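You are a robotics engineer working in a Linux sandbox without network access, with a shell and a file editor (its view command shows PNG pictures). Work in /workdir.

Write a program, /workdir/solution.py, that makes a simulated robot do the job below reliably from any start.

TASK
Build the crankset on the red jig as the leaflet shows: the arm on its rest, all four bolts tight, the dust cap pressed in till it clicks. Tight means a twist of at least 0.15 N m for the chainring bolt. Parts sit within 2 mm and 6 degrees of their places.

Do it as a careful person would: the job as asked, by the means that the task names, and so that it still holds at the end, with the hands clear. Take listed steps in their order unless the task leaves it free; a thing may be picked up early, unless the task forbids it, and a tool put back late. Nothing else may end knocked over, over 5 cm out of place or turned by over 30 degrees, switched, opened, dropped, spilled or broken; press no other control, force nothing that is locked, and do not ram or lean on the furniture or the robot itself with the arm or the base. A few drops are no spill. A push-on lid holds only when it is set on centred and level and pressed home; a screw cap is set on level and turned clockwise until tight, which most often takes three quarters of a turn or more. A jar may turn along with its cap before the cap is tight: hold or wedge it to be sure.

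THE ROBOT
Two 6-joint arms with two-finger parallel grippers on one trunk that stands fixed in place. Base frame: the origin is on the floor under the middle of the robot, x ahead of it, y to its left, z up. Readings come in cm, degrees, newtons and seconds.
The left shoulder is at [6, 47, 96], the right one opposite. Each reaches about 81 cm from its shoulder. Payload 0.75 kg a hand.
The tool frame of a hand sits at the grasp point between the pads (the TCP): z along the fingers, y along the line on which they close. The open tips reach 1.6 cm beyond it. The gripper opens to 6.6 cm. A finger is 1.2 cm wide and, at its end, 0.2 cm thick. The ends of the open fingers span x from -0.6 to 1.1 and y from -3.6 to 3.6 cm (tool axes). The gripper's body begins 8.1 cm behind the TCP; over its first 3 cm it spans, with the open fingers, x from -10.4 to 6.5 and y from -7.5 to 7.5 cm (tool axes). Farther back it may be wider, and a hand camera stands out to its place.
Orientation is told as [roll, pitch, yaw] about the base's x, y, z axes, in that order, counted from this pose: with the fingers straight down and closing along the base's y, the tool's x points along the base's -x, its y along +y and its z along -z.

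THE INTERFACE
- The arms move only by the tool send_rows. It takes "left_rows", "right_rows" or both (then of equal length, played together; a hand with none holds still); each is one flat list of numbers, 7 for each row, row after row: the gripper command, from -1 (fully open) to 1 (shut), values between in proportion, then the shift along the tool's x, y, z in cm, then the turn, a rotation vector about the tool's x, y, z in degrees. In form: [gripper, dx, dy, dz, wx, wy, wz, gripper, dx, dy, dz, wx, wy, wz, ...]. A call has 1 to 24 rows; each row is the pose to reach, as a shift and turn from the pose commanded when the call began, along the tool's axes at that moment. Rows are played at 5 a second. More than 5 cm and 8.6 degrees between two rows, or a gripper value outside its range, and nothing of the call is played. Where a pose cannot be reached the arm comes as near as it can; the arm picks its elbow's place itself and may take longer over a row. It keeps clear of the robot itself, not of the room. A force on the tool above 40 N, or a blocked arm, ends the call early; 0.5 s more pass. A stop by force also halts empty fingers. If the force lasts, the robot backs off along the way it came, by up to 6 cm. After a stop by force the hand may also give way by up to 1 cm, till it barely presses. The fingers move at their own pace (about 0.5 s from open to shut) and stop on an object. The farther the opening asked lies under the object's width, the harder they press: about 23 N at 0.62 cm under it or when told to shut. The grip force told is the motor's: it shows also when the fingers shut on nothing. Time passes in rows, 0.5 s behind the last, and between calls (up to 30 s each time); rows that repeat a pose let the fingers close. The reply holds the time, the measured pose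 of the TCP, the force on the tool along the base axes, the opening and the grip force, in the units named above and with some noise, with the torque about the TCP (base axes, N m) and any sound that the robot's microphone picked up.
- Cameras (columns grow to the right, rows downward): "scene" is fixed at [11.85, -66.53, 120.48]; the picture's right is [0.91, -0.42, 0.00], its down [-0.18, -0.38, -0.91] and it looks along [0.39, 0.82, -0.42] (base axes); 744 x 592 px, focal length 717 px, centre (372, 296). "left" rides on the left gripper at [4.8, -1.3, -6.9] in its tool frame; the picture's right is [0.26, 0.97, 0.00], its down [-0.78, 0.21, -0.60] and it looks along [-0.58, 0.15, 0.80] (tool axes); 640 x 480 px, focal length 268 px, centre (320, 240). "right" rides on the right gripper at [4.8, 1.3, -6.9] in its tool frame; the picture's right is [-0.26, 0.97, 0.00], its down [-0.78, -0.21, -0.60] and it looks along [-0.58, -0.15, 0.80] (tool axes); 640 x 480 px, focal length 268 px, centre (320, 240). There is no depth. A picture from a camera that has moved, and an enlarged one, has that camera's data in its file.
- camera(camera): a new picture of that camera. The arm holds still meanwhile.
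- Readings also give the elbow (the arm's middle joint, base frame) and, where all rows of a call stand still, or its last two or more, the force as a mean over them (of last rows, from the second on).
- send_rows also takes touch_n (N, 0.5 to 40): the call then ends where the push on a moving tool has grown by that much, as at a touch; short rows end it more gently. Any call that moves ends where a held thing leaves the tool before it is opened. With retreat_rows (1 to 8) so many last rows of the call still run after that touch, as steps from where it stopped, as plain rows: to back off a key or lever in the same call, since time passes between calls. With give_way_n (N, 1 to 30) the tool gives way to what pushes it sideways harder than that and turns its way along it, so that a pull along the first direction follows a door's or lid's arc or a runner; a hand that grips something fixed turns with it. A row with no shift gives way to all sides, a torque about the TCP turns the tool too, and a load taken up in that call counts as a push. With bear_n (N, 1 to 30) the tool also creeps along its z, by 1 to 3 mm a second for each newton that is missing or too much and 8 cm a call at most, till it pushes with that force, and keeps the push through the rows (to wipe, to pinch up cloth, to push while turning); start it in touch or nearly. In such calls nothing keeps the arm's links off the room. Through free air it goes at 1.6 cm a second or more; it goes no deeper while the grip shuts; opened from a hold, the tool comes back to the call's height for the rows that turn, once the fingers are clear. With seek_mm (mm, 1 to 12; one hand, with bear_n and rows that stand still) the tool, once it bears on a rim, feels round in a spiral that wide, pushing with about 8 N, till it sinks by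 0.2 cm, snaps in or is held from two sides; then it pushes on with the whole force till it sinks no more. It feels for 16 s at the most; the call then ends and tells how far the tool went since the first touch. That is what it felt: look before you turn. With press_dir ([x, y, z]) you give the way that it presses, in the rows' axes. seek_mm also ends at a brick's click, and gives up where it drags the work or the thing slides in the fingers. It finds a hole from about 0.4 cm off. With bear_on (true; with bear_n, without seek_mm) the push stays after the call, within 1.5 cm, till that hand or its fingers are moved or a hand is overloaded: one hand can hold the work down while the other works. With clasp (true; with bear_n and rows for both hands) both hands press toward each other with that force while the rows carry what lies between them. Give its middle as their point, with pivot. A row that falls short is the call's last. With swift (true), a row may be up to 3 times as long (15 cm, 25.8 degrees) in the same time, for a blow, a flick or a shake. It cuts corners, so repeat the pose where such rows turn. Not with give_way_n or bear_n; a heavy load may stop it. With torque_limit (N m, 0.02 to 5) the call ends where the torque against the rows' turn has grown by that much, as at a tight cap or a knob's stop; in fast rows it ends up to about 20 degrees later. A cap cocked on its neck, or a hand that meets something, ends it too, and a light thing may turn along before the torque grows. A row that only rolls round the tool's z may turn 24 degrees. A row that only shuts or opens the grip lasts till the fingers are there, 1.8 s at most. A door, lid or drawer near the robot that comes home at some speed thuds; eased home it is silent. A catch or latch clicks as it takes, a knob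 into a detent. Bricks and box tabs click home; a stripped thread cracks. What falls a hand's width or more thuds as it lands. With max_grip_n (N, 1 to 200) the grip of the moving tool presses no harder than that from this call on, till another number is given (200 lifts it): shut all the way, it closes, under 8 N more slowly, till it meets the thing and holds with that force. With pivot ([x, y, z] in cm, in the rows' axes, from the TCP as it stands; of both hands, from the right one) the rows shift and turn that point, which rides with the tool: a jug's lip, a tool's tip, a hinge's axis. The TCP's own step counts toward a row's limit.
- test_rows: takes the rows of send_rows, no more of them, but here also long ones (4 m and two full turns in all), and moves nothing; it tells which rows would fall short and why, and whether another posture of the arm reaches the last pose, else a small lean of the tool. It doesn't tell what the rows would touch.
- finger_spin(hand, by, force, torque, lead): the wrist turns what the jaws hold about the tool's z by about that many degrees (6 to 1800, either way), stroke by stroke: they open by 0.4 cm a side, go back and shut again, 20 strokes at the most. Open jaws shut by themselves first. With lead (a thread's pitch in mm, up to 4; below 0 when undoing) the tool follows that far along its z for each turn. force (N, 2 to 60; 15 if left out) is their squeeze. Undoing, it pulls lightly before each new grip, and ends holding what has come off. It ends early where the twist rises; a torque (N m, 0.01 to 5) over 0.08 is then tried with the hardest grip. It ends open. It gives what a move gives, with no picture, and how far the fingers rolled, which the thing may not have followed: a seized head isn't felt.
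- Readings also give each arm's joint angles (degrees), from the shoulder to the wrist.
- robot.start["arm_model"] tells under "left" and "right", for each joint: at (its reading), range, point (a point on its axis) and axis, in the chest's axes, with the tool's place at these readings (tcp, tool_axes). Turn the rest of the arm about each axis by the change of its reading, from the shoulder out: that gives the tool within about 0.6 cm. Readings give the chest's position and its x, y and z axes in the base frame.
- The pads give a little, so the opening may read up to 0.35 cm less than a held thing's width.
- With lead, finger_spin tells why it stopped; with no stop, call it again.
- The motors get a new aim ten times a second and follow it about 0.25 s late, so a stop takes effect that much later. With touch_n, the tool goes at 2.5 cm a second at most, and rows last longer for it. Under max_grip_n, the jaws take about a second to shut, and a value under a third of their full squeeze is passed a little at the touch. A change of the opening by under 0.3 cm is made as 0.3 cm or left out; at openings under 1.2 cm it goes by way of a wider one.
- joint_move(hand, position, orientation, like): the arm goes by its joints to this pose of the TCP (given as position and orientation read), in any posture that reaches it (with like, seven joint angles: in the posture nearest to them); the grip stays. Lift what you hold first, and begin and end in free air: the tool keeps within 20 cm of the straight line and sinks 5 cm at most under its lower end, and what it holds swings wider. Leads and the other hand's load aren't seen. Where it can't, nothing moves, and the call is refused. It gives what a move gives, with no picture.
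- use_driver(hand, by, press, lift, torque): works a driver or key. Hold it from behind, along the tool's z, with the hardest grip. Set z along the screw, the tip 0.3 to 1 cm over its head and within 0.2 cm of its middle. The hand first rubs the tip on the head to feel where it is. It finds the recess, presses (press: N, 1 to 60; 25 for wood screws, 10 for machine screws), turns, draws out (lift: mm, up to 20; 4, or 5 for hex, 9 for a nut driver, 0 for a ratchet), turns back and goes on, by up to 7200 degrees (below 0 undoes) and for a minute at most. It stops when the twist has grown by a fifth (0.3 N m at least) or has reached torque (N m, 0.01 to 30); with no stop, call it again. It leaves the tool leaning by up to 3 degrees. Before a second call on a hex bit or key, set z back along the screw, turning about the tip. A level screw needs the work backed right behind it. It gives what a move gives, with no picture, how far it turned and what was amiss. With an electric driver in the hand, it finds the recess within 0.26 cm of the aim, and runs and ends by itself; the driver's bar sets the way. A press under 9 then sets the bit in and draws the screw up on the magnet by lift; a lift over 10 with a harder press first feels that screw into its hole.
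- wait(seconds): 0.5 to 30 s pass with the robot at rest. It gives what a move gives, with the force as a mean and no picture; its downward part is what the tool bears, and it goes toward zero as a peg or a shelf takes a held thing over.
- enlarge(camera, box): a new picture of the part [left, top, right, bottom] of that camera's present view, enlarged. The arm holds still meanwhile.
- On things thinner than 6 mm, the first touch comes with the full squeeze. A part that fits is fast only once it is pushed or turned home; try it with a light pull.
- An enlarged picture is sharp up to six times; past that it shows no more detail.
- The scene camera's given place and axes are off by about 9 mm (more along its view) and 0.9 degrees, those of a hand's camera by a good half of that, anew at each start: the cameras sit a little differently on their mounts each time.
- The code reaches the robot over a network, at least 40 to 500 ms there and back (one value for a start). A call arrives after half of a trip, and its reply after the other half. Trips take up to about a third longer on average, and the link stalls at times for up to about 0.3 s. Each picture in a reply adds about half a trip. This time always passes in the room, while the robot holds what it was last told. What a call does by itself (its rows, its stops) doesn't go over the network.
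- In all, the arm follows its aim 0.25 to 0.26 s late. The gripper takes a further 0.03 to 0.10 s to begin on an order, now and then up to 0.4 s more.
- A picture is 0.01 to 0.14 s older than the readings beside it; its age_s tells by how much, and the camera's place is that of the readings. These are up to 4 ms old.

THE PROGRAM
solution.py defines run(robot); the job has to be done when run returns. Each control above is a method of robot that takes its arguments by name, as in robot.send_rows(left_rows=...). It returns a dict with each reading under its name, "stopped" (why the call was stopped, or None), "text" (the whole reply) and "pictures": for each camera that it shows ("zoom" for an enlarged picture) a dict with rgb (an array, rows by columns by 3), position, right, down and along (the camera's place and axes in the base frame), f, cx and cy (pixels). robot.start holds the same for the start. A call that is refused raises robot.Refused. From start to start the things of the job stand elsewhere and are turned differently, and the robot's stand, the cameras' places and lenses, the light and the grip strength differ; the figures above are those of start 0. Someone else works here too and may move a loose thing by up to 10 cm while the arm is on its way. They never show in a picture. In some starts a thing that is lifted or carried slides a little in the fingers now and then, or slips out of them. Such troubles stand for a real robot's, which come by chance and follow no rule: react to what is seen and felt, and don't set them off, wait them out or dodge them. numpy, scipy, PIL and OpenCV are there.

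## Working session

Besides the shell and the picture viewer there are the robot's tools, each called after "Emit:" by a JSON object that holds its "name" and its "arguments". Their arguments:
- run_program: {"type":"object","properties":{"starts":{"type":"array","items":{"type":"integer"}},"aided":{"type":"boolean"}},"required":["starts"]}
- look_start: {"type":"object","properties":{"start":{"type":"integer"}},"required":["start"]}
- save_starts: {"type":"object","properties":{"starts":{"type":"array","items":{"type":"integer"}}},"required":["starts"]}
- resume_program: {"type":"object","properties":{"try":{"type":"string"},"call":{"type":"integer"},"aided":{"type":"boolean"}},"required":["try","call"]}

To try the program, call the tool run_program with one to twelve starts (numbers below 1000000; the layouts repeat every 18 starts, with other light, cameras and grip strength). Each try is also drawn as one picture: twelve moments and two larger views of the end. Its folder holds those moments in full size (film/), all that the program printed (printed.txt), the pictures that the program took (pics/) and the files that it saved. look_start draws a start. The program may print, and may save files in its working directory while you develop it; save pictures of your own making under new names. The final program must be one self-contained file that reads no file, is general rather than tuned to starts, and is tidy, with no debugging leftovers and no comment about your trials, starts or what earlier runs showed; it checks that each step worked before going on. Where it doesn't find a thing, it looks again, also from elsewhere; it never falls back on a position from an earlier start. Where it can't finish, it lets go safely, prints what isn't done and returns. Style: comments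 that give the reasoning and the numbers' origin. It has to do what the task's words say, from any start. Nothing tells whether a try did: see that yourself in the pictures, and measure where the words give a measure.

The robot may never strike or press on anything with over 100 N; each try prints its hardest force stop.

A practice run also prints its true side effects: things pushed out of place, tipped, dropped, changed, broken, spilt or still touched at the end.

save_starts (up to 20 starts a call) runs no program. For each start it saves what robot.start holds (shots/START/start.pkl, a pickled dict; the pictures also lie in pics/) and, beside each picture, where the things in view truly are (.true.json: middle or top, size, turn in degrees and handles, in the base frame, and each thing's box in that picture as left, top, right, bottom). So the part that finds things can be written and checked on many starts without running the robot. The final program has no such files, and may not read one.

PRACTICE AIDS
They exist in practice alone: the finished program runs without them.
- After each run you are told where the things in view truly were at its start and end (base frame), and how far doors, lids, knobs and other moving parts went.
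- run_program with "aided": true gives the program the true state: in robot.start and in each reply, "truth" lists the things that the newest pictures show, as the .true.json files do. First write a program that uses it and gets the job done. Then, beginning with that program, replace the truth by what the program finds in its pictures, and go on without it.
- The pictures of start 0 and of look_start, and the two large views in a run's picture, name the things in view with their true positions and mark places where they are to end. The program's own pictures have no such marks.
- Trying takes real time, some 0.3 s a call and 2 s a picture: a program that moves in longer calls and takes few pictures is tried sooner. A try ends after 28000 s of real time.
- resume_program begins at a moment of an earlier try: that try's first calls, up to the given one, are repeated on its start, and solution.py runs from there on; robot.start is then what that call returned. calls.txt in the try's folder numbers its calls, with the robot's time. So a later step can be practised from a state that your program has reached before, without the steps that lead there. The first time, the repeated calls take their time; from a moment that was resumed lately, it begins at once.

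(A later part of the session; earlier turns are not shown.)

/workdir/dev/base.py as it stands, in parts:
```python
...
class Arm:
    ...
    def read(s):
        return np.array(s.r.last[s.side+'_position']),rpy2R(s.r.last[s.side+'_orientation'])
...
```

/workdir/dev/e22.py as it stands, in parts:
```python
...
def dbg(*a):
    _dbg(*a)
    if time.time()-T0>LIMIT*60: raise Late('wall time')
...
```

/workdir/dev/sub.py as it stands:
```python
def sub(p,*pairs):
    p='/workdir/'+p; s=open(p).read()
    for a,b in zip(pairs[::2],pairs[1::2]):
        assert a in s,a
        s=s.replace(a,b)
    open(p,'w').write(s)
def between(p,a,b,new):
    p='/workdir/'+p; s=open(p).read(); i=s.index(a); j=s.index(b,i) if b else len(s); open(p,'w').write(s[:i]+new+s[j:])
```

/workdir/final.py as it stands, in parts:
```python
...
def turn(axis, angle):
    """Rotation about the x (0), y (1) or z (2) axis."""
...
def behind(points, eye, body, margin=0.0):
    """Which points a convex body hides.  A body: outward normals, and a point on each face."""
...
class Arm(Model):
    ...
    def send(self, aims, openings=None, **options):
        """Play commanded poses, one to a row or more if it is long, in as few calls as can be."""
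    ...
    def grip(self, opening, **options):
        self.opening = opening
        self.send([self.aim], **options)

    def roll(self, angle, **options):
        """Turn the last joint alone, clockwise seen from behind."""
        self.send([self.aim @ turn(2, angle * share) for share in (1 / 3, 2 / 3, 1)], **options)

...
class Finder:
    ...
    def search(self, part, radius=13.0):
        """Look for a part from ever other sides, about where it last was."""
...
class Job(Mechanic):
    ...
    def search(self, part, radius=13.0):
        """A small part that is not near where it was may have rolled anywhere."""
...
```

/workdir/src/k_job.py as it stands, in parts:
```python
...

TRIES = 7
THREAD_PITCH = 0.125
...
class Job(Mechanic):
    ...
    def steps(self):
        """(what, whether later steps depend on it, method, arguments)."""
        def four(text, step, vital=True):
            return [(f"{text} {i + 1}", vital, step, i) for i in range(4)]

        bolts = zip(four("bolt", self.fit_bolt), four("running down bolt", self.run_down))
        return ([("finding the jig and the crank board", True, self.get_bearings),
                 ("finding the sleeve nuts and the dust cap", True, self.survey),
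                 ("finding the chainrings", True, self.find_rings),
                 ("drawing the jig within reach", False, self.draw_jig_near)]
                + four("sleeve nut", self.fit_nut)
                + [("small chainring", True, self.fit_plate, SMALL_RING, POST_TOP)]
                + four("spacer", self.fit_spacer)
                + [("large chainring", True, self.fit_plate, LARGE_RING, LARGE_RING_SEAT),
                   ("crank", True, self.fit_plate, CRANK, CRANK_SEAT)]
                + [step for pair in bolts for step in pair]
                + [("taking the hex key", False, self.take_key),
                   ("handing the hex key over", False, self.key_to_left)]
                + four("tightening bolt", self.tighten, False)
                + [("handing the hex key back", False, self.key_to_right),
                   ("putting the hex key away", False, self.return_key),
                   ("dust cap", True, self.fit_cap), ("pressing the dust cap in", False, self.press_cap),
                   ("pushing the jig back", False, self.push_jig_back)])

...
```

```bash
cd /workdir; cat src/g_arm.py
```

```text
# ---------------------------------------------------------------------------------------------
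# Moving.  Each soft joint stops short of its command by an angle that depends on the way it
# last ran (friction), so commands lead the wanted angle by that much; the leads are learned.
# ---------------------------------------------------------------------------------------------

FULL_STRETCH = 59.0  # of 60.6 from shoulder to wrist; beyond it, friction reads as over 40 N
PLAY = np.array([0.16, 0.96, 0.5, 0.15, 0.18, 0.18])  # half the friction band of each joint
STILL = np.array([0.02, 0.02, 0.03, 0.05, 0.04, 0.1])  # smaller steps are not worth making
FINE_JOINTS = (1, 3, 4, 5)  # the long levers of waist and elbow make their steps too coarse
STIFFNESS = np.array([43, 265, 227, 10.4, 37, 10.4])  # N m a radian, measured under load
TIP = np.array([0.32, 0.0, 1.6])  # midway between the fingers' ends, in the tool frame


class Mishap(Exception):
    """A step went wrong and may be tried again."""


class Unreachable(Mishap):
    """A step cannot be done from where things are."""


class Arm(Model):
    def __init__(self, robot, side):
        super().__init__(side)
        self.robot = robot
        self.bias, self.opening, self.learned = np.zeros(3), 6.6, np.zeros(6)
        self.heard_click = False
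        self.bumps = []  # poses in which the hand has met something that is not in the model
        self.bend = 1  # the wrist is bent down; -1 while it is bent up, for the hex key
        self.table_rise = 0.0  # how much higher than thought this arm has felt the table
        self.take(robot.start)
        self.aim = self.reading
        self.load = self.held = None  # the part in the fingers, and its pose in the tool frame

    def take(self, reply):
        self.reply = reply
        self.heard_click |= any(word in str(reply.get("heard")) for word in ("click", "snap"))
        self.reading = read_pose(reply, self.side)
        self.width = reply[self.side + "_width"]
        self.q = backward(self.shoulder, shift(*self.bias) @ self.reading)

    @property
    def tool(self):
        return self.true_pose(self.q)

    def strain(self, tools, above=3.0):
        """How awkward each pose is; infinite where it, or the pose `above` it, is out of reach.

        A nearly straight arm or wrist is close to a singularity, where it moves inexactly.
        """
        _, _, elbow, roll, pitch, spin = np.moveaxis(self.joints_for(tools), -1, 0)
        pitch = pitch * self.bend
        out = wrist_of(tools) - self.base
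        stretch = np.maximum(norm(out, axis=-1), norm(out + above * UP, axis=-1))
        cost = (((stretch - 54).clip(0) / 3) ** 2 + ((32 - pitch).clip(0) / 10) ** 2
                + (roll / 70) ** 2 + (spin / 110) ** 2)
        for bump in self.bumps:  # within 4 cm and 30 degrees of it
            cost = cost + 4 * ((norm((tools - bump)[..., :3, 3], axis=-1) < 4)
                               & ((tools * bump)[..., :3, :3].sum((-1, -2)) > 2.73))
        return np.where((stretch < FULL_STRETCH - 0.2) & (pitch > 13) & (pitch < 120) & (elbow < 168)
                        & (np.abs(roll) < 85) & (np.abs(spin) < 160), cost, np.inf)

    def bearing(self, point):
        return np.degrees(np.arctan2(point[1] - self.base[1], point[0] - self.base[0]))

    def reach(self, point):
        return norm((point - self.base)[:2])

    def slack(self, q):
        """The command under which each joint rests amid its friction band: weight pulls it down."""
        reach = norm((wrist_of(forward(self.shoulder, q)) - self.shoulder)[:2])
        return q + self.learned + np.array([0, -0.025 * reach, -0.5, 0, 0.08, 0])

    def view_from(self, picture):
        """A picture's data tell the hand's pose without the readings' small steady error."""
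        view = View(self, picture)
        error = forward(self.shoulder, view.q)[:3, 3] - self.reading[:3, 3] - self.bias
        self.bias = self.bias + (0.15 if self.bias.any() else 1) * error.clip(-0.1, 0.1)
        self.q = view.q
        return view

    def look(self):
        view = self.view_from(self.robot.camera(camera=self.side)["pictures"][self.side])
        self.lens = view.f, view.centre
        return view

    def zoom(self, points, most=6.0):
        """An enlarged picture that just holds these points."""
        f, centre = self.lens
        p = apply(inv(self.tool @ self.mount), np.reshape(points, (-1, 3)))
        u = centre + f * p[:, :2] / np.maximum(p[:, 2:], 1.0)
        size = np.array([640, 480])
        half = size * np.clip((np.ptp(u, axis=0) / size).max(), 1 / most, 1) / 2
        middle = np.clip((u.min(0) + u.max(0)) / 2, half, size - half)
        box = [int(round(x)) for x in (*(middle - half), *(middle + half))]
        return self.view_from(self.robot.enlarge(camera=self.side, box=box)["pictures"]["zoom"])

    def anchor(self, tool=None):
        """Rows count from a command that is never told; an absolute move makes it known."""
        q = self.slack(self.q if tool is None else self.joints_for(tool))
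        aim, mirror = forward(self.shoulder, q), 1 if self.side == "right" else -1
        like = np.insert(q * (mirror, 1, 1, mirror, 1, mirror), 2, 0)  # as the readings count them
        angles = Rotation.from_matrix((aim @ FINGERS_DOWN)[:3, :3]).as_euler("xyz", degrees=True)
        try:
            self.take(self.robot.joint_move(hand=self.side, position=aim[:3, 3].tolist(),
                                            orientation=angles.tolist(), like=like.tolist()))
        except self.robot.Refused as refusal:
            dbg("REFUSED", refusal)  # DEV
            return  # the command as reckoned stays good to some millimetres
        self.aim = aim

    def send(self, aims, openings=None, **options):
        """Play commanded poses, one to a row or more if it is long, in as few calls as can be."""
        rows, longest = [(self.aim, self.opening)], 3 if options.get("swift") else 1
        for aim, opening in zip(aims, openings or [self.opening] * len(aims)):
            last, step = rows[-1][0], to_steps(inv(rows[-1][0]) @ aim)
            most = 23.5 if norm(step[:5]) < 1e-6 else 8.5  # a mere roll may be faster
            count = int(max(norm(step[:3]) / 4.9, norm(step[3:]) / most) / longest) + 1
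            rows += [(last @ from_steps(step * (i + 1) / count), opening) for i in range(count)]
        for first in range(1, len(rows), 24):
            part = rows[first:first + 24]
            numbers = [[np.clip(1 - opening / 3.3, -1, 1), *to_steps(inv(self.aim) @ pose)]
                       for pose, opening in part]
            self.take(self.robot.send_rows(**{self.side + "_rows": np.ravel(numbers).tolist()},
                                           **options))
            self.aim, self.opening = part[-1]
            if self.reply["stopped"]:
                self.aim = forward(self.shoulder, self.slack(self.q))  # it stays where it is
                if "left the tool" not in self.reply["stopped"]:
                    self.bumps.append(self.tool)
                raise Mishap(f"the {self.side} arm stopped: {self.reply['stopped']}")

    def between(self, start, end, pace):
        """Poses from start to end, `pace` cm or 2.4 times as many degrees apart at most."""
        move = end[:3, 3] - start[:3, 3]
        spin = to_steps(inv(start) @ end)[3:]
        count = max(norm(move) / pace, norm(spin) / min(7.4, 2.4 * pace))
        # The last steps are short, so that the lagging arm cuts no corner and does not overshoot.
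        times = np.arange(1, np.ceil(count) + 1) / max(np.ceil(count), 1) if count > 1 else [1.0]
        if norm(move) > 1.5 and pace > 1:
            times = np.r_[times[:-1], 1 - 0.4 / len(times), 1 - 0.12 / len(times), 1]
        poses = [shift(*(t * move)) @ start @ from_steps(np.r_[0, 0, 0, t * spin]) for t in times]
        for i, pose in enumerate(poses):
            out = wrist_of(pose) - self.base
            poses[i] = shift(*(out * min(0, FULL_STRETCH / norm(out) - 1))) @ pose
        return poses

    def route(self, targets, pace, start=None):
        """Long turns are split as the joints go, since the short way round may pass their stops."""
        poses, here = [], self.tool if start is None else start
        for target in targets:
            qa, qb, origin = self.joints_for(here), self.joints_for(target), place_of(here)
            pieces = int(np.abs(qa - qb)[[0, 3, 5]].sum() / 165) + 1
            for share in np.arange(1, pieces) / pieces:
                middle = self.true_pose(qa + share * (qb - qa))
                middle[:3, 3] = origin + share * (target[:3, 3] - origin)
                poses, here = poses + self.between(here, middle, pace), middle
            poses, here = poses + self.between(here, target, pace), target
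        return poses

    def commands(self, poses):
        """Commands that lead each joint by its friction, and the way in which each ran last."""
        aims, turning_point, way = [], self.q.copy(), np.zeros(6)
        for pose in poses:
            q = self.joints_for(pose)
            step = q - turning_point
            runs = (np.abs(step) > STILL) | (step * way > 0)
            way = np.where(runs, np.sign(step), way)
            turning_point = np.where(runs, q, turning_point)
            aims.append(forward(self.shoulder, self.slack(q) + way * PLAY))
        return aims, way

    def go(self, *targets, pace=3.6, opening=None, free=True):
        """Straight lines through the targets.  In free air, what is missed is learned."""
        before, poses = self.q, self.route(targets, pace)
        aims, way = self.commands(poses)
        self.opening = self.opening if opening is None else opening
        self.send(aims)
        if norm(self.miss(poses[-1], TIP) / (3, 3, 3, 12)) > 1:
            self.aim = forward(self.shoulder, self.slack(self.q))
            raise Mishap(f"the {self.side} hand has not arrived")
        if free:
            wanted = self.joints_for(poses[-1])
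            ran = (way != 0) & (np.abs(wanted - before) > 0.3)
            self.learned = self.learned + 0.3 * ran * np.clip(wanted - self.q, -1.5, 1.5)
            self.robot.notes.append(("go", self.side, before, wanted, self.q, way, backward(self.shoulder, self.aim), self.reply["time"], self.load and self.load.kind.name))  # DEV

    def travel(self, blocks, *targets, opening=None):
        """Up, over and down to the first target, just high enough for the hand and its load."""
        balls = hand_balls(max(self.width, opening or 0))
        if self.load:
            bulk = underside(self.load.kind.blocks)
            balls = np.vstack([balls, np.c_[apply(self.held, bulk[:, :3]), bulk[:, 3]]])
        ends = self.tool, targets[0]
        margin = min(1.5, clearance(blocks, balls, ends).max())
        for level in TABLE + np.arange(2, 24, 1.5):
            corners = [raised(end, level - end[2, 3]) if end[2, 3] < level else end for end in ends]
            crossing = corners[:1] + self.route(corners[1:], 1.5, corners[0])
            if clearance(blocks, balls, crossing).min() >= margin:
                break
        # The arm trails its command and cuts corners, so it goes a little higher on a long way.
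        extra = min(1.5, 0.15 * norm(ends[0][:2, 3] - ends[1][:2, 3]))
        corners = [raised(end, level + extra - end[2, 3]) for end in ends if end[2, 3] < level + extra]
        self.go(*corners, *targets, opening=opening)

    def fine_step(self, point, miss, joints=FINE_JOINTS):
        """Joint steps that shift `point` (tool frame) and, with four, turn the heading by `miss`."""
        tool, slopes, step = self.tool, [], np.zeros(6)
        for joint in joints:
            other = self.true_pose(self.q + 0.01 * np.eye(6)[joint])
            slopes.append(self.miss(other, point, tool)[:len(joints)] / 0.01)
        step[list(joints)] = np.linalg.solve(np.array(slopes).T, miss)
        return step

    def miss(self, target, point, tool=None):
        """The shift of `point` and the turn about the upright that lead to the target."""
        tool = self.tool if tool is None else tool
        return np.r_[apply(target, point) - apply(tool, point), to_steps(target @ inv(tool))[5]]

    def settle(self, target, tolerance):
        """Trim the fingers' ends onto a target; tolerance: (sideways, upright)."""
        tapper, miss = Tapper(self, target, TIP), self.miss(target, TIP)
        for _ in range(4):
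            if norm(miss[:2]) < tolerance[0] and abs(miss[2]) < tolerance[1]:
                break
            miss = tapper.tap(0.2, 0.0)
            tapper.deepen(-0.7 * miss[2])
        return miss

    def grip(self, opening, **options):
        self.opening = opening
        self.send([self.aim], **options)

    def roll(self, angle, **options):
        """Turn the last joint alone, clockwise seen from behind."""
        self.send([self.aim @ turn(2, angle * share) for share in (1 / 3, 2 / 3, 1)], **options)

    def relax(self):
        """Stop pressing: command each joint to where it is."""
        self.send([forward(self.shoulder, self.slack(self.q))])

    def levers(self):
        """How far the fingers' ends go with each joint, in metres a radian."""
        tips = np.array([apply(self.true_pose(self.q + step), TIP) for step in 0.01 * np.eye(6)])
        return (tips - apply(self.tool, TIP)) / np.radians(0.01) / 100

    def bear_down(self, force):
        """Push straight down with the fingers' ends, then let up.

        Each joint is bent by just its share of the force; a command that merely lay deeper would
        push sideways as well.  A friction of up to 8 N fades while the push lasts.
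        """
        q, levers = self.q, -self.levers()[:, 2]
        bend = np.degrees(force * levers / STIFFNESS) + PLAY * np.clip(levers / 0.05, -1, 1)
        self.send([forward(self.shoulder, self.slack(q) + share * bend)
                   for share in (0.2, 0.4, 0.55, 0.7, 0.85, 1, 1, 1, 1, 1, 0.6, 0.3, 0)])

    def nod(self, depth):
        """The step that lowers the hand by the shoulder alone; so it does not creep once stopped."""
        return np.degrees(depth / self.reach(self.tool[:3, 3])) * np.eye(6)[1]

    def sink(self, depth):
        """Gives how far the hand has followed."""
        level = self.tool[2, 3]
        self.send([forward(self.shoulder, backward(self.shoulder, self.aim) + self.nod(depth))])
        return level - self.tool[2, 3]

    def drag(self, way):
        """Pull something heavy along the table, in short steps, till it has come this far.

        The load bends the soft joints, so what they lag is added to their commands; not so for
        the shoulder, which would only press down or lift.  A hand that lags far waits for that.
        """
        start, lead, length = self.tool, np.zeros(6), norm(way)
        poses = [shift(*(way * far / length)) @ start for far in np.arange(0.4, length + 1.5, 0.35)]
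        aims, i = self.commands(poses)[0], 0
        for _ in range(len(poses) + 20):
            self.send([forward(self.shoulder, backward(self.shoulder, aims[i]) + lead)])
            dbg("   drag", i, self.miss(poses[i], TIP), lead, self.reply[self.side + "_contact_force"])  # DEV
            if -self.miss(start, TIP)[:3] @ way / length > length - 0.15:
                break
            lead += (self.joints_for(poses[i]) - self.q) * (0.4, 0, 0.2, 0.2, 0.2, 0.2)
            i = min(i + (norm(self.miss(poses[i], TIP)[:2]) < 1.0), len(poses) - 1)
        self.relax()

    def shove(self, push, way, angle):
        """Push something heavy in the direction `push`, just as hard as keeps it going, till the
        fingers have come `way` and turned with it by `angle`, or have strayed.

        A lagging arm would push downward too, and so add to the friction; hence each joint is bent
        by its share of a level force.  A waist that is bent by 6 degrees counts as blocked.
        """
        start, length, force, gone = self.tool, norm(way), 0.0, np.zeros(3)
        for _ in range(int(length / 0.2) + 12):
            share = gone @ way / length ** 2
            if share > 0.97 or not -0.6 < gone[2] < 0.3 or norm(gone - share * way) > 1.5:
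                break
            ahead = shift(*(gone + 0.3 * way / length)[:2]) @ swung(start, TIP, share * angle, 0)
            bend = np.degrees(self.levers() @ (force * push - UP) / STIFFNESS).clip(-5.2, 5.2)
            self.send([forward(self.shoulder, backward(self.shoulder, self.commands([ahead])[0][0]) + bend)])
            before, gone = gone, -self.miss(start, TIP)[:3]
            dbg("   shove", force, gone, bend, self.width, self.reply[self.side + "_contact_force"])  # DEV
            # The arm yields 1 cm to 13 N; with the joints' friction, over 20 N would read as 40.
            force = np.clip(force + 2 - 8 * (gone - before) @ way / length, 0, 18)
        self.relax()

    def viewpoint(self, blocks, point, distance, swing=0.0, lean=0.0):
        """A pose that points at `point`, as near as may be to this distance, swing and lean."""
        wishes = [(distance + back, swing + aside, more) for back in (0, 3, 7, 12)
                  for aside in range(-45, 46, 15) for more in LEANS]
        poses = np.array([reach_to(point, self.bearing(point) + s, k, d) for d, s, k in wishes])
        cost = 0.3 * self.strain(poses) + (((wishes - np.array([distance, swing, lean]))
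                                            / (3, 25, 15)) ** 2).sum(1)
        cost[clearance(blocks, hand_balls(self.opening), poses) < 1.2] = np.inf
        if not np.isfinite(cost.min()):
            raise Unreachable(f"the {self.side} hand cannot look there")
        return poses[np.argmin(cost)]


def reach_to(point, heading, lean, back=0.0):
    """The tool pose with the fingers' ends at `point`, or `back` short of it."""
    return shift(*point) @ tool_axes(heading, lean) @ shift(*(-TIP - back * UP))


def raised(pose, height):
    return shift(0, 0, height) @ pose


def swung(tool, point, angle, height):
    """A tool pose turned about the upright through `point` (tool frame), and raised."""
    axis = shift(*apply(tool, point))
    return raised(axis @ turn(2, angle) @ inv(axis) @ tool, height)


class Tapper:
    """Sets a held part down again and again.  Each move lands some 0.5 mm off at random, more
    than most fits allow, so the mean miss is trimmed away and a lucky tap goes in."""

    def __init__(self, arm, target, point):
        self.arm, self.point, self.target, self.count = arm, point, target, 0
        self.command = arm.slack(arm.q + arm.fine_step(point, arm.miss(target, point)))
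        self.down = arm.fine_step(point, [0, 0, -1, 0])
        self.last = arm.slack(arm.q)

    def aim_at(self, target):
        self.command = self.command + self.arm.fine_step(
            self.point, self.arm.miss(target, self.point, self.target))
        self.target = target

    def level(self, depth, way, command=None):
        command = self.command if command is None else command
        return command + depth * self.down + way * PLAY[1] * np.eye(6)[1]

    def deepen(self, depth):
        self.command = self.command + depth * self.down

    def play(self, commands):
        self.arm.send([forward(self.arm.shoulder, c) for c in commands])
        return self.arm.miss(self.target, self.point)

    def land(self):
        """Come down onto a surface near the target, with some 3 N, and let up at once.

        The last of the way is the shoulder's alone, so that a stopped hand does not creep.
        """
        sink = self.arm.nod(1.0)
        rows = [self.level(-0.4, 1) + depth * sink for depth in (0, 0.3, 0.55, 0.8, 0.8)]
        return self.play([self.level(-0.8, 1)] + rows + [self.level(-0.4, 0) + 0.4 * sink])

    def tap(self, lift, press):
        """Up by `lift`, over, and down till `press` under the target; gives what is missing."""
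        rows = [self.level(-lift, -1, self.last)] * (self.count > 0) + [self.level(-lift, -1)]
        miss = self.play(rows + [self.level(depth, 1) for depth in (-lift / 2, min(press, 0.05), press)])
        self.last, self.count = self.command, self.count + 1
        gain = max(0.35, 0.9 / self.count)
        self.command = self.command + self.arm.fine_step(self.point, miss * (gain, gain, 0, gain))
        dbg("     tap", turn(2, -self.arm.q[0])[:3, :3] @ miss[:3] * 10, miss[3])  # DEV
        return miss

    def feel(self, press):
        """Tap till two taps end equally deep, so on a surface; gives its depth under the target."""
        total = 0.0
        for i in range(5):
            depth = self.tap(0.3, press)[2]
            self.aim_at(raised(self.target, -depth))
            total += depth
            if i and abs(depth) < 0.08:
                break
        return total
```

```bash
cd /workdir; sed -n 1,176p src/i_handle.py; echo ......; sed -n 279,310p src/i_handle.py; grep -n "def slab_guess" -A16 src/*.py | cut -d- -f3-
```

```text
# ---------------------------------------------------------------------------------------------
# Handling parts: choosing a grasp, taking a part, and setting it down.
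# ---------------------------------------------------------------------------------------------

GAP = 1.2  # the fingers open this much wider than the part
PADS = shift(0.32, 0, 1.2)  # where the pads bear, in the tool frame
DETOUR = 2.5  # what setting a part down on the way costs, next to the grasps' awkwardness


def transfers(kind, here, there):
    """The cost of each grasp from here to there, for each turn that leaves the part the same."""
    steps = range(0, len(HEADINGS), kind.period // HEADING_STEP)
    return here[..., None, :, :] + np.stack([np.roll(there, -k, -2) for k in steps], -3)


def cheapest(kind, here, there):
    return transfers(kind, here, there).min((-3, -2, -1))


class Handler(Finder):
    def grasp_costs(self, arm, part, poses, gap=GAP):
        """What each of a part's grasps costs, with the part at this pose or at each of these."""
        kind = part.kind
        tools = poses[..., None, None, :, :] @ kind.grasps[kind.taken]
        cost = arm.strain(tools) + (LEANS / 30) ** 2
        ok = np.isfinite(cost)
        if ok.any():
            room, balls = self.room(part), hand_balls(kind.width + gap)
            ends = balls[:, 2] > 0
            body = clearance(room, balls[~ends], tools[ok])
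            clear = np.minimum(body, clearance(room, balls[ends], tools[ok]) + 0.1) > 0
            cost[ok] += np.where(clear, 2 * (1 - body).clip(0) ** 2, np.inf)
        table = np.full(poses.shape[:-2] + kind.grasps.shape[:2], np.inf)
        table[..., kind.taken, :] = cost
        return table

    def plan(self, arm, part, goal):
        """The best grasp for a transfer, and the goal turned as that grasp needs it."""
        kind = part.kind
        total = transfers(kind, *(self.grasp_costs(arm, part, pose) for pose in (part.pose, goal)))
        k, i, j = np.unravel_index(np.argmin(total), total.shape)
        if not np.isfinite(total[k, i, j]):
            raise Mishap(f"the {kind.name} cannot be reached")
        dbg("  plan", arm.side, total[k, i, j], "lean", LEANS[j])  # DEV
        return kind.grasps[i, j], goal @ turn(2, k * kind.period)

    def spots(self, part, arms, reserved=NO_BLOCKS):
        """Poses on bare table that suit these arms, and what their want of room costs.

        The crank may jut out over the table's front edge, as long as its feet are on the table.
        """
        kind, known = part.kind, self.bare.copy()
        for slab in self.slabs[1:]:
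            known |= within(slab, TABLE_GRID).reshape(known.shape)
        known = cv2.morphologyEx(known, cv2.MORPH_CLOSE, np.ones((5, 5), np.uint8))
        rim = cv2.distanceTransform(np.pad(known, 1), cv2.DIST_L2, 5)[1:-1, 1:-1]
        vacant = (known | (known.cumsum(1) == 0)).astype(np.float32)
        step = 2 if kind.small else 1
        places = TABLE_GRID[::step, ::step][(rim * self.bare)[::step, ::step] > 2.5]
        far = np.max([np.abs(norm((places - arm.base)[:, :2], axis=1) - 45) for arm in arms], 0)
        yaws = np.arange(0, 360, 5 + 10 * kind.small) if kind.period == 360 else [0]
        nearest = np.argsort(far)[:400]
        if not len(nearest):
            raise Unreachable("no bare place on the table has been seen")
        poses = (from_steps(np.pad(places[nearest], ((0, 0), (0, 3))))[:, None]
                 @ np.array([turn(2, yaw) @ shift(-kind.grip_x) for yaw in yaws])).reshape(-1, 4, 4)
        far, outline = np.repeat(far[nearest], len(yaws)), underside(kind.blocks) + (0, 0, 0.8, 0)

        def least(chart, points, at):
            cells = points[:, :2] @ at[:, :2, :2].transpose(0, 2, 1) + at[:, None, :2, 3]
            return sample(chart, cells - TABLE_GRID[0, 0, :2], cv2.BORDER_CONSTANT).min(1)

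        room = np.vstack([self.room(part)[1:], reserved])
        free = least(rim, CRANK_FEET if kind is CRANK else outline, poses) - 0.7
        for points in (outline[::13], outline):  # a few points weed out most poses cheaply
            ok = free > 0.7
            if ok.any():
                free[ok] = np.minimum.reduce([free[ok], 9 * least(vacant, points, poses[ok]),
                                              clearance(room, points, poses[ok])])
        cost = np.where(free > 0.7, 0.3 * (3.5 - free).clip(0) ** 2, np.inf)
        best = np.argsort(far + 2 * cost)[:1400 // kind.taken.sum()]
        return poses[best], cost[best]

    def best_move(self, part, spots, cost):
        """The cheapest way to put a part on one of these spots: its cost, the arm and the spot."""
        totals = np.array([cost + cheapest(part.kind, self.grasp_costs(arm, part, part.pose),
                                           self.grasp_costs(arm, part, spots)) for arm in self.arms])
        k, i = np.unravel_index(np.argmin(totals), totals.shape)
        return totals[k, i], self.arms[k], spots[i]

    def best_detour(self, part, there, arms, reserved=NO_BLOCKS):
        """The cheapest move to a spot from which the left hand takes a part on to its place."""
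        spots, cost = self.spots(part, arms, reserved)
        onward = cheapest(part.kind, self.grasp_costs(self.left, part, spots), there)
        return self.best_move(part, spots, cost + onward + DETOUR)

    def best_way(self, part, goal):
        """Only the left arm reaches the jig.  Where it cannot well take the part there in one
        grasp, either arm first moves the part to a better spot; else the spot given is None."""
        kind, left = part.kind, self.left
        there = self.grasp_costs(left, part, goal)
        direct = cheapest(kind, self.grasp_costs(left, part, part.pose), there), left, None
        if direct[0] < there.min() + DETOUR + 1:
            return direct
        return min(direct, self.best_detour(part, there, self.arms), key=lambda way: way[0])

    def strewn(self):
        """The small parts that lie on the table itself."""
        return [part for part in self.parts
                if part.kind.small and not part.lost and part.pose[2, 3] < TABLE + 0.5]

    def clear_away(self, reserved):
        """Move the small parts that lie within these blocks."""
        for part in self.strewn():
            if clearance(reserved, underside(part.kind.blocks), part.pose) < 0:
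                cost, arm, spot = self.best_move(part, *self.spots(part, self.arms, reserved))
                dbg("  clear", part.kind.name, cost, arm.side, spot[:3, 3])  # DEV
                if np.isfinite(cost):
                    self.move(arm, part, spot)

    def bring_in_reach(self, part, goal):
        cost, arm, spot = self.best_way(part, goal)
        if cost > 3 * DETOUR and not part.kind.small:
            self.overlooked = self.strewn()  # there is little bare table that both arms reach
            try:
                freer, _, place = self.best_way(part, goal)
            finally:
                self.overlooked = []
            if freer < cost - DETOUR:
                self.clear_away(widened(placed(place, part.kind.blocks), 2.5))
                cost, arm, spot = self.best_way(part, goal)
        dbg("  way", cost, arm.side, spot is not None and (spot[:3, 3], yaw_of(spot)))  # DEV
        if not np.isfinite(cost):
            raise Unreachable(f"the {part.kind.name} cannot be brought to its place")
        if spot is not None:
            self.move(arm, part, spot)

    def stand_up(self, part):
        """A lying part is taken leaning to one side and put down leaning to the other.  Where the
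        hand cannot lean that way, it first lays the part down in a better direction."""
        kind, options = part.kind, []
        for arm in self.arms:
            spots, cost = self.spots(part, [arm])
            here, laid = (self.grasp_costs(arm, part, poses) for poses in (part.pose, spots))
            stood = spots[:, None] @ kind.stood
            there = (self.grasp_costs(arm, part, stood) + cost[:, None, None, None]
                     + 3 * np.linspace(0, 1, len(kind.stood))[:, None, None] ** 2)
            direct = cheapest(kind, here, there)
            i, j = np.unravel_index(np.argmin(direct), direct.shape)
            options.append((direct[i, j], arm, stood[i, j], spots[i]))
            turned = cheapest(kind, here, laid) + cheapest(kind, laid, there.min((0, 1))) + cost
            options.append((turned.min() + DETOUR, arm, spots[np.argmin(turned)], None))
        cost, arm, goal, standing = min(options, key=lambda option: option[0])
        dbg("  stand up", [round(o[0], 1) for o in options], goal[:3, 3])  # DEV
        if not np.isfinite(cost):
            raise Unreachable(f"the lying {kind.name} cannot be stood up")
        self.move(arm, part, goal)
        if standing is not None:
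            part.kind, part.pose = kind.upright, standing

    def move(self, arm, part, goal):
        self.set_down(arm, self.pick(arm, part, goal))

    def fetch(self, part, goal):
        """Get a part into the left hand, wherever and however it lies; gives the goal as pick does."""
        if part.lost:
            self.search(part)
        for _ in range(3):
            if part.kind is not part.kind.upright:
                self.stand_up(part)
        if part.kind is not part.kind.upright:
            raise Mishap(f"the {part.kind.name} still lies on its side")
        self.bring_in_reach(part, goal)
        return self.pick(self.left, part, goal)

    def look_at_load(self, arm, view):
......
            show("mark", view, (kind.shape, view.tool @ arm.held), (landmark, found.pose))  # DEV
            dbg("  mark", found.share, to_steps(inv(place) @ found.pose), "tilt", tilt_of(view.tool @ arm.held))  # DEV
            if found.share < 0.17:  # the part hides much of it: 0.3 and more is usual
                raise Mishap(f"the place for the {kind.name} is not where it was")
            seat = flat(*found.pose[:3, 3], yaw_of(found.pose)) @ inv(place) @ goal
            # Under load the hand creeps outward, so the aim is a little short, and it is varied.
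            mouth = shift(*polar(-short, arm.q[0], entry)) @ seat
            if kind.round:
                mouth = flat(*mouth[:3, 3], yaw_of(arm.tool @ arm.held))
            if any(aside) or height > 1 or tilt_of(arm.tool @ arm.held) > 1:
                arm.go(raised(mouth, 0.8) @ inv(arm.held), pace=1.0)
            tapper = Tapper(arm, mouth @ inv(arm.held), arm.held[:3, 3])
            if ledge is not None:
                tapper.aim_at(shift(*ledge) @ tapper.target)
                felt = tapper.feel(0.35)
                dbg("  ledge", felt)  # DEV
                if abs(felt + 0.08) > 0.2 and attempt < 2:  # more than a picture errs: it has slid
                    continue
                tapper.aim_at(shift(*-ledge) @ tapper.target)
            for _ in range(5):
                depth = tapper.tap(0.3, 0.4)[2]
                if depth > 0.15:
                    return tapper
                if depth < -0.12:  # it has not come down yet
                    tapper.deepen(-depth)
        raise Mishap(f"the {kind.name} does not go in")


src/e_calib.py:86:def slab_guess(view, colour, corners, top):
    """Rough pose of a slab from the largest patch of its colour; its long side runs along y."""
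    patch = ((colour(view) > 0) & (finger_cover(view) == 0)).astype(np.uint8)
    patch = cv2.morphologyEx(patch, cv2.MORPH_OPEN, np.ones((7, 7), np.uint8))
    count, labels, stats, _ = cv2.connectedComponentsWithStats(patch)
    best = None
    for i in np.flatnonzero(stats[1:, cv2.CC_STAT_AREA] > 500) + 1:
        points = view.on_level(np.argwhere(labels == i)[::5, ::-1], TABLE + top)
        points = points[norm(points - view.camera[:3, 3], axis=1) < 60]
        if len(points) > 100 and (best is None or len(points) > len(best)):
            best = points
    if best is None:
        return None
    middle = np.percentile(best, (2, 98), 0).mean(0)
    return flat(middle[0], middle[1], TABLE, -90) @ shift(-corners[:, 0].mean())
```

```bash
cd /workdir; python3 - <<'E'
exec(open('dev/sub.py').read())
sub('src/g_arm.py',"""        except self.robot.Refused as refusal:
            dbg("REFUSED", refusal)  # DEV
""","""        except self.robot.Refused:
""")
sub('src/e_calib.py',"    count, labels, stats, _ =","    _, labels, stats, _ =")
E
python3 dev/final.py; python3 - <<'E'
import re,ast
t=open('/workdir/final.py').read()
for c in ast.parse(t).body:
    if isinstance(c,ast.ClassDef):
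        for f in c.body:
            if isinstance(f,ast.FunctionDef) and not f.name.startswith('__') and not re.search(r'(?<!np)\.'+f.name+r'\b',t): print('unused method',c.name,f.name)
    elif isinstance(c,ast.FunctionDef) and len(re.findall(r'(?<![\w.])'+c.name+r'\b',t))<2: print('unused fn',c.name)
E
grep -n "^[A-Z_, ]* = .*#\|^ *#" final.py | grep -v -- "-----" | cut -d: -f2- | cut -c1-125 | grep -i "measur\|run\b\|runs\|tri\|start\|usual\|seen\|show\|found" 
```

```text
undefined set()
unused {'run', '_'}
unused attrs set()
local post_shape {'eye'}
2820 lines
unused method Arm roll
# Geometry.  Lengths are in cm, angles in degrees, poses are 4 x 4 matrices.
# Kinematics.  Link lengths are those of robot.start["arm_model"].
# Seeing.  The metal parts mirror their surroundings, so they are found by their edges: a shape
# The things of the job, with their measured sizes.  A shape gives the edges seen from `eye`.
STIFFNESS = np.array([43, 265, 227, 10.4, 37, 10.4])  # N m a radian, measured under load
GOOD_SHARE = 0.5  # a part in plain view shows 0.7 to 0.95 of its edges, anything else under 0.4
THREAD_START = 0.26  # a bolt drops this far into its nut before the thread takes it
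        # Each arm's own frame may be a cm off; the jig, seen by both, brings them together.
```

```bash
cd /workdir; python3 - <<'E'
exec(open('dev/sub.py').read())
sub('src/g_arm.py','''    def roll(self, angle, **options):
        """Turn the last joint alone, clockwise seen from behind."""
        self.send([self.aim @ turn(2, angle * share) for share in (1 / 3, 2 / 3, 1)], **options)

''','')
sub('src/g_arm.py','''    def grip(self, opening, **options):
        self.opening = opening
        self.send([self.aim], **options)
''','''    def grip(self, opening):
        self.opening = opening
        self.send([self.aim])
''')
E
grep -n "\.grip(.*=" src/*.py dev/mock.py | head; grep -n "\.roll(" src/*.py | grep -v np.roll; python3 dev/final.py; cp -r src bak/src_040; cp solution.py bak/solution_039_dev.py; cp final.py solution.py; python3 -c "
import importlib.util as u
s=u.spec_from_file_location('s','solution.py'); m=u.module_from_spec(s); s.loader.exec_module(m); print(m.run, m.__doc__[:60])"; cat dev/mock.py | head -40 | cut -c1-170
```

```text
undefined set()
unused {'run', '_'}
unused attrs set()
local post_shape {'eye'}
2816 lines
<function run at 0x7f05f5616d40> Builds the crankset on the red jig, in the leaflet's order: 
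"""crash test of the late steps: ideal arms, simple contact, fits that return the guess"""
exec(open('/workdir/dev/off.py').read())
import traceback
KINDS=[f for k in(NUT,SPACER,BOLT,CAP,SMALL_RING,LARGE_RING,CRANK,KEY) for f in k.forms]
d,ck=sys.argv[1],sys.argv[2]
R=Run(d); f=glob.glob(f'/workdir/runs/{d}/ck{ck}_*.pkl')[0]; call=int(f.split('_')[-1][:-4])
pic=dict(R.log[0][2]['pictures']['left']); pic['rgb']=cv2.imdecode(pic['rgb'],1)
class Fake:
    class Refused(Exception): pass
    notes=[]; n=0; t=0
    def rep(s,**k):
        s.n+=1; r={'stopped':None,'time':s.t,'heard':s.heard,'pictures':{}}
        for a in job.arms:
            m=shift(*-a.bias)@forward(a.shoulder,s.q[a.side])
            r[a.side+'_position']=m[:3,3]; r[a.side+'_orientation']=Rotation.from_matrix((m@FINGERS_DOWN)[:3,:3]).as_euler('xyz',degrees=True)
            r[a.side+'_width']=s.w[a.side]; r[a.side+'_grip_force']=20; r[a.side+'_contact_force']=np.zeros(3); r[a.side+'_ft_torque']=np.array([0,0,s.tw])
        return r
    def goto(s,a,aim):
        c=backward(a.shoulder,aim); c=c-(a.slack(c)-c); q=np.clip(s.q[a.side],c-PLAY,c+PLAY)
        if a is job.left and job.has_key(a):
            key=a.true_pose(q)@a.held; tip=key[:3,3]; floor=0; s.tw=0
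            for b in job.of_kind(BOLT):
                if b.fitted:
                    r=norm((tip-b.pose[:3,3])[:2]); z=TABLE+BOLT_SEAT
                    if r<2: floor=z+(1.52 if r<.12 else 1.9 if r<.9 else 1.1)
                    if r<.3 and tip[2]<z+1.8:
                        s.y0=yaw_of(key) if s.y0 is None else s.y0; s.tw=0.012*max(wrap(s.y0-yaw_of(key))-6,0)
            if floor and tip[2]>floor+.5: s.y0=None
            if tip[2]<floor: q=a.joints_for(raised(a.true_pose(q),floor-tip[2]))
        s.q[a.side]=q; s.aim[a.side]=aim; s.t+=.2
    def send_rows(s,left_rows=None,right_rows=None,swift=False,**k):
        a=job.left if left_rows else job.right; rows=np.reshape(left_rows or right_rows,(-1,7)); assert len(rows)<=24
        base=s.aim[a.side]; last=np.eye(4)
        for r in rows:
            m=from_steps(r[1:]); st=to_steps(inv(last)@m); last=m
            assert norm(st[:3])<=5*(1+2*swift) and norm(st[3:])<=(24 if norm(st[:5])<1e-4 else 8.6)*(1+2*swift),st
            s.goto(a,base@m); s.w[a.side]=max((1-r[0])*3.3,s.wid)
        s.t+=.5; return s.rep()
    def joint_move(s,hand,position,orientation,like):
        a=getattr(job,hand); s.goto(a,read_pose({'x_position':position,'x_orientation':orientation},'x')); s.t+=2; return s.rep()
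```

```bash
cd /workdir; cat dev/log.py | cut -c1-200; cat dev/e22.py
```

```text
import pickle, time
np.set_printoptions(precision=2,suppress=True,linewidth=170)
def light(r):
    r=dict(r); r['pictures']={c:{**p,'rgb':cv2.imencode('.jpg',np.ascontiguousarray(p['rgb']),[cv2.IMWRITE_JPEG_QUALITY,97,cv2.IMWRITE_JPEG_SAMPLING_FACTOR,0x111111])[1]} for c,p in r.get('pictures',{
class Log:
    def __init__(s,robot):
        s.r=robot; s.f=open('log.pk','wb'); pickle.dump(('start',{},light(robot.start)),s.f); s.start=robot.start; s.Refused=robot.Refused; s.last=robot.start; s.notes=[]; s.truth=robot.start.get('tru
        global ROBOT; ROBOT=s
    def __getattr__(s,n):
        f=getattr(s.r,n)
        def g(**k):
            r=f(**k); pickle.dump((n,k,light(r)),s.f); s.f.flush(); s.n+=1
            if 'left_position' in r: s.last=r
            if r.get('truth'): s.truth=r['truth']
            return r
        return g
    def things(s,name): return [t for t in s.truth or () if t['name']==name]
    def nearest(s,name,p): return min(s.things(name),key=lambda t:norm(np.array(t['centre'])-p),default=None)
    def save(s):
        pickle.dump(s.notes,open('notes.pkl','wb'))
_D=open('dbg.txt','w')
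def dbg(*a): print('[%d %.0f %.0fm]'%(ROBOT.n,ROBOT.last['time'],(time.time()-T0)/60),*[round(float(x),3) if isinstance(x,(float,np.floating)) else x for x in a],file=_D,flush=True)
def TRUTH(p):
    return [(t['yaw'],t['tilt'],t['foot_top_z'][0]) for t in (ROBOT.nearest(n,p) for n in('chainring bolt','sleeve nut','t-handle hex key')) if t and norm((np.array(t['centre'])-p)[:2])<2]
T0=time.time()
def canvas(v,gamma=.7):
    return (255*(np.ascontiguousarray(v.rgb[...,::-1])/255.)**gamma).astype('u1')
def show(name,v,*items):
    im=canvas(v)
    for (shape,pose),col in zip(items,((0,255,255),(255,255,0),(255,0,255),(0,255,0),(0,0,255))*3):
        e=v.edges_of(shape,pose)
        for a in v.pixels(apply(pose,e[:,:3])): cv2.circle(im,(int(a[0]*16),int(a[1]*16)),18,col,-1,cv2.LINE_AA,4)
    cv2.imwrite('v%04d_%s.jpg'%(ROBOT.n,name),im)
    ROBOT.notes.append(('show',name,ROBOT.n,v.arm.side,v.arm.offsets,v.arm.mount,v.arm.gains,[p for s,p in items],v.arm.base))
def _steps(job):
    return [(s[0],s[1] and not s[0].startswith('running'),*s[2:]) for s in _S(job)]
_S=Job.steps; Job.steps=_steps; TRIES=5
class Late(Exception): pass
_dbg=dbg
def dbg(*a):
    _dbg(*a)
    if time.time()-T0>LIMIT*60: raise Late('wall time')
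LIMIT=97
```

```bash
cd /workdir; python3 - <<'E'
exec(open('dev/sub.py').read())
sub('src/k_job.py','TRIES = 7','TRIES = 5')
sub('src/k_job.py','four("running down bolt", self.run_down))','four("running down bolt", self.run_down, False))')
E
python3 dev/final.py; rm -rf bak/src_040; cp -r src bak/src_040; cp final.py solution.py; cp final.py bak/solution_040.py; (timeout 100 python3 dev/mock.py 038_start62 33 2>&1 | tail -2 | cut -c1-200); grep -c "DEV\|dbg" solution.py
```

```text
undefined set()
unused {'_', 'run'}
unused attrs set()
local post_shape {'eye'}
2816 lines
[0 0] == pushing the jig back
end 119 107.10000000000046
0
```

Emit:
{"name": "run_program", "arguments": {"starts": [55,59,63,71]}}

```text
start 55: the program ran to its end; ended at 1281 s after 712 calls; force stops 0; side effects: none; picture: runs/040_start55/film.png
truly, at the start (base frame, cm): small chainring middle [50.9, 40.0, 77.0], turned -82.0 degrees; large chainring middle [48.3, 58.2, 77.0], turned -82.0 degrees; crank middle [52.9, -16.4, 77.8], turned -91.0 degrees; sleeve nut middle [32.9, 2.6, 74.8], turned -2.0 degrees; chainring spacer middle [44.7, -18.0, 76.9], turned -91.0 degrees; sleeve nut middle [33.3, 12.0, 74.8], turned -25.0 degrees; chainring spacer middle [44.6, -22.0, 76.9], turned -91.0 degrees; sleeve nut middle [35.0, -15.1, 74.8], turned 180.0 degrees; chainring spacer middle [44.6, -26.0, 76.9], turned -91.0 degrees; sleeve nut middle [41.5, -35.0, 76.5], turned 33.0 degrees; chainring spacer middle [44.5, -30.0, 76.9], turned -91.0 degrees; dust cap middle [36.2, -37.1, 74.6], turned 18.0 degrees; chainring bolt middle [40.6, -6.0, 76.9], turned -91.0 degrees; chainring bolt middle [40.6, -10.0, 76.9], turned -91.0 degrees; chainring bolt middle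 [44.8, -6.0, 76.9], turned -91.0 degrees; chainring bolt middle [44.8, -10.0, 76.9], turned -91.0 degrees
truly, at the end (base frame, cm): small chainring middle [53.0, 21.4, 78.4], turned -90.0 degrees; large chainring middle [53.0, 21.4, 79.1], turned -90.0 degrees; crank middle [53.0, 14.6, 80.6], turned -90.0 degrees; dust cap middle [53.0, 21.4, 82.0], turned 78.0 degrees; chainring bolt middle [56.7, 17.7, 79.6], turned -84.0 degrees; chainring bolt middle [49.3, 17.7, 79.6], turned -64.0 degrees; chainring bolt middle [49.4, 25.1, 79.6], turned -104.0 degrees; chainring board middle [49.5, 49.8, 75.4], turned -82.0 degrees; t-handle hex key middle [53.6, -33.7, 81.6], turned -91.0 degrees; blue plug middle [60.5, -42.1, 74.6], turned 0.0 degrees; crank board middle [48.3, -20.1, 77.1], turned -91.0 degrees; blue plug middle [64.5, -42.1, 74.6], turned 0.0 degrees; blue lead middle [62.6, -32.6, 74.3]
Bolt 1 is tight: the wrist reads 0.31 N m.
Bolt 2 is tight: the wrist reads 0.30 N m.
Bolt 3 is tight: the wrist reads 0.30 N m.
Bolt 4 is tight: the wrist reads 0.30 N m.
The crankset is built.

start 59: the program ran to its end; ended at 950 s after 542 calls; force stops 0; side effects: none; picture: runs/040_start59/film.png
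truly, at the start (base frame, cm): small chainring middle [41.3, 45.3, 77.0], turned -103.0 degrees; large chainring middle [45.4, 63.3, 77.0], turned -103.0 degrees; crank middle [48.6, -11.5, 77.8], turned -89.0 degrees; sleeve nut middle [29.5, -19.9, 74.8], turned 8.0 degrees; chainring spacer middle [40.5, -13.3, 76.9], turned -89.0 degrees; sleeve nut middle [36.8, -26.2, 76.5], turned -25.0 degrees; chainring spacer middle [40.5, -17.3, 76.9], turned -89.0 degrees; sleeve nut middle [33.9, 13.0, 74.8], turned -64.0 degrees; chainring spacer middle [40.5, -21.3, 76.9], turned -89.0 degrees; sleeve nut middle [36.0, -30.7, 76.5], turned -105.0 degrees; chainring spacer middle [40.6, -25.3, 76.9], turned -89.0 degrees; dust cap middle [33.8, 19.7, 74.6], turned 80.0 degrees; chainring bolt middle [36.1, -1.3, 76.9], turned -89.0 degrees; chainring bolt middle [36.2, -5.3, 76.9], turned -89.0 degrees; chainring bolt middle [40.3, -1.3, 76.9], turned -89.0 degrees; chainring bolt middle [40.4, -5.3, 76.9], turned -89.0 degrees
truly, at the end (base frame, cm): small chainring middle [48.0, 26.4, 78.4], turned -90.0 degrees; large chainring middle [48.0, 26.4, 79.1], turned -90.0 degrees; crank middle [48.0, 19.6, 80.6], turned -90.0 degrees; sleeve nut middle [44.3, 22.7, 78.8], turned 30.0 degrees; dust cap middle [33.8, 19.7, 74.6], turned 80.0 degrees; chainring bolt middle [51.7, 22.7, 79.6], turned -53.0 degrees; chainring bolt middle [46.1, 21.0, 79.6], turned -133.0 degrees; chainring bolt middle [51.7, 30.1, 79.6], turned -63.0 degrees; chainring bolt middle [40.3, -5.3, 76.9], turned -89.0 degrees; t-handle hex key middle [49.7, -28.7, 81.6], turned -89.0 degrees; blue plug middle [55.5, -37.1, 74.6], turned 0.0 degrees; blue plug middle [59.5, -37.1, 74.6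], turned 0.0 degrees; crank jig middle [48.0, 20.0, 77.2], turned -90.0 degrees; blue lead middle [57.6, -27.6, 74.3]; crank board middle [44.1, -15.3, 77.1], turned -89.0 degrees; green plug middle [63.3, -37.0, 74.6], turned 0.0 degrees
Trying again: the large chainring is not seated.
Trying again: the left hand has not arrived.
Trying again: the bolt is not where it was.
Giving up on bolt 3: the lying bolt cannot be stood up.
Not done: bolt 3; running down bolt 3; bolt 4; running down bolt 4; taking the hex key; handing the hex key over; tightening bolt 1; tightening bolt 2; tightening bolt 3; tightening bolt 4; handing the hex key back; putting the hex key away; dust cap; pressing the dust cap in; pushing the jig back.

start 63: the program ran to its end; ended at 1433 s after 806 calls; force stops 0; side effects: none; picture: runs/040_start63/film.png
truly, at the start (base frame, cm): small chainring middle [43.7, 32.6, 77.0], turned -84.0 degrees; large chainring middle [41.8, 50.9, 77.0], turned -84.0 degrees; crank middle [47.1, -22.8, 77.8], turned -90.0 degrees; sleeve nut middle [30.9, -16.7, 74.8], turned -10.0 degrees; chainring spacer middle [38.9, -24.5, 76.9], turned -90.0 degrees; sleeve nut middle [56.5, -8.4, 74.8], turned -8.0 degrees; chainring spacer middle [38.9, -28.5, 76.9], turned -90.0 degrees; sleeve nut middle [34.8, -28.5, 76.5], turned 69.0 degrees; chainring spacer middle [38.9, -32.5, 76.9], turned -90.0 degrees; sleeve nut middle [29.7, -41.6, 74.8], turned 43.0 degrees; chainring spacer middle [38.9, -36.5, 76.9], turned -90.0 degrees; dust cap middle [37.0, -7.3, 74.6], turned -45.0 degrees; chainring bolt middle [34.7, -12.5, 76.9], turned -90.0 degrees; chainring bolt middle [34.7, -16.5, 76.9], turned -90.0 degrees; chainring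 bolt middle [38.9, -12.5, 76.9], turned -90.0 degrees; chainring bolt middle [38.9, -16.5, 76.9], turned -90.0 degrees
truly, at the end (base frame, cm): small chainring middle [48.0, 11.4, 78.4], turned -90.0 degrees; large chainring middle [48.0, 11.4, 79.1], turned -90.0 degrees; crank middle [48.0, 4.6, 80.6], turned -90.0 degrees; dust cap middle [48.0, 11.4, 82.0], turned -24.0 degrees; chainring bolt middle [51.7, 7.7, 79.6], turned -76.0 degrees; chainring bolt middle [44.3, 7.7, 79.6], turned -106.0 degrees; chainring bolt middle [51.7, 15.1, 79.6], turned -107.0 degrees; chainring bolt middle [44.3, 15.1, 79.6], turned -117.0 degrees; t-handle hex key middle [48.0, -40.0, 81.6], turned -90.0 degrees; chainring board middle [42.6, 42.5, 75.4], turned -84.0 degrees; crank board middle [42.5, -26.5, 77.1], turned -90.0 degrees; blue plug middle [55.5, -52.1, 74.6], turned 0.0 degrees; blue lead middle [57.6, -42.6, 74.3]; blue plug middle [59.5, -52.1, 74.6], turned 0.0 degrees; green plug middle [63.3, -52.1, 74.6], turned 0.0 degrees; green lead middle [65.3, -42.5, 74.3]
Bolt 1 is tight: the wrist reads 0.32 N m.
Bolt 2 is tight: the wrist reads 0.34 N m.
Bolt 3 is tight: the wrist reads 0.34 N m.
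Bolt 4 is tight: the wrist reads 0.34 N m.
The crankset is built.

start 71: the program ran to its end; ended at 1428 s after 728 calls; force stops 0; side effects: none; picture: runs/040_start71/film.png
truly, at the start (base frame, cm): small chainring middle [57.5, 39.4, 77.0], turned -91.0 degrees; large chainring middle [57.9, 57.8, 77.0], turned -91.0 degrees; crank middle [59.3, -16.3, 77.8], turned -90.0 degrees; sleeve nut middle [39.6, -10.6, 74.8], turned 146.0 degrees; chainring spacer middle [51.1, -18.0, 76.9], turned -90.0 degrees; sleeve nut middle [40.0, -15.8, 74.8], turned -100.0 degrees; chainring spacer middle [51.1, -22.0, 76.9], turned -90.0 degrees; sleeve nut middle [45.9, -29.2, 76.5], turned -159.0 degrees; chainring spacer middle [51.1, -26.0, 76.9], turned -90.0 degrees; sleeve nut middle [52.2, -33.9, 76.5], turned 28.0 degrees; chainring spacer middle [51.0, -30.0, 76.9], turned -90.0 degrees; dust cap middle [45.2, 7.1, 74.6], turned -167.0 degrees; chainring bolt middle [47.0, -5.9, 76.9], turned -90.0 degrees; chainring bolt middle [47.0, -9.9, 76.9], turned -90.0 degrees; chainring bolt middle [51.2, -6.0, 76.9], turned -90.0 degrees; chainring bolt middle [51.2, -10.0, 76.9], turned -90.0 degrees
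truly, at the end (base frame, cm): small chainring middle [54.6, 23.2, 78.4], turned -90.0 degrees; large chainring middle [54.6, 23.2, 79.1], turned -90.0 degrees; crank middle [54.6, 16.4, 80.6], turned -90.0 degrees; dust cap middle [54.6, 23.2, 82.0], turned -156.0 degrees; chainring bolt middle [58.3, 19.6, 79.6], turned -84.0 degrees; chainring bolt middle [50.9, 19.5, 79.6], turned -103.0 degrees; chainring bolt middle [58.2, 26.9, 79.6], turned -103.0 degrees; chainring bolt middle [50.9, 26.9, 79.6], turned -125.0 degrees; t-handle hex key middle [60.1, -33.6, 81.6], turned -91.0 degrees; chainring board middle [57.7, 49.3, 75.4], turned -91.0 degrees; blue plug middle [65.5, -42.1, 74.6], turned 0.0 degrees; crank board middle [54.7, -20.0, 77.1], turned -90.0 degrees
Bolt 1 is tight: the wrist reads 0.31 N m.
Bolt 2 is tight: the wrist reads 0.35 N m.
Bolt 3 is tight: the wrist reads 0.31 N m.
Bolt 4 is tight: the wrist reads 0.35 N m.
The crankset is built.
```

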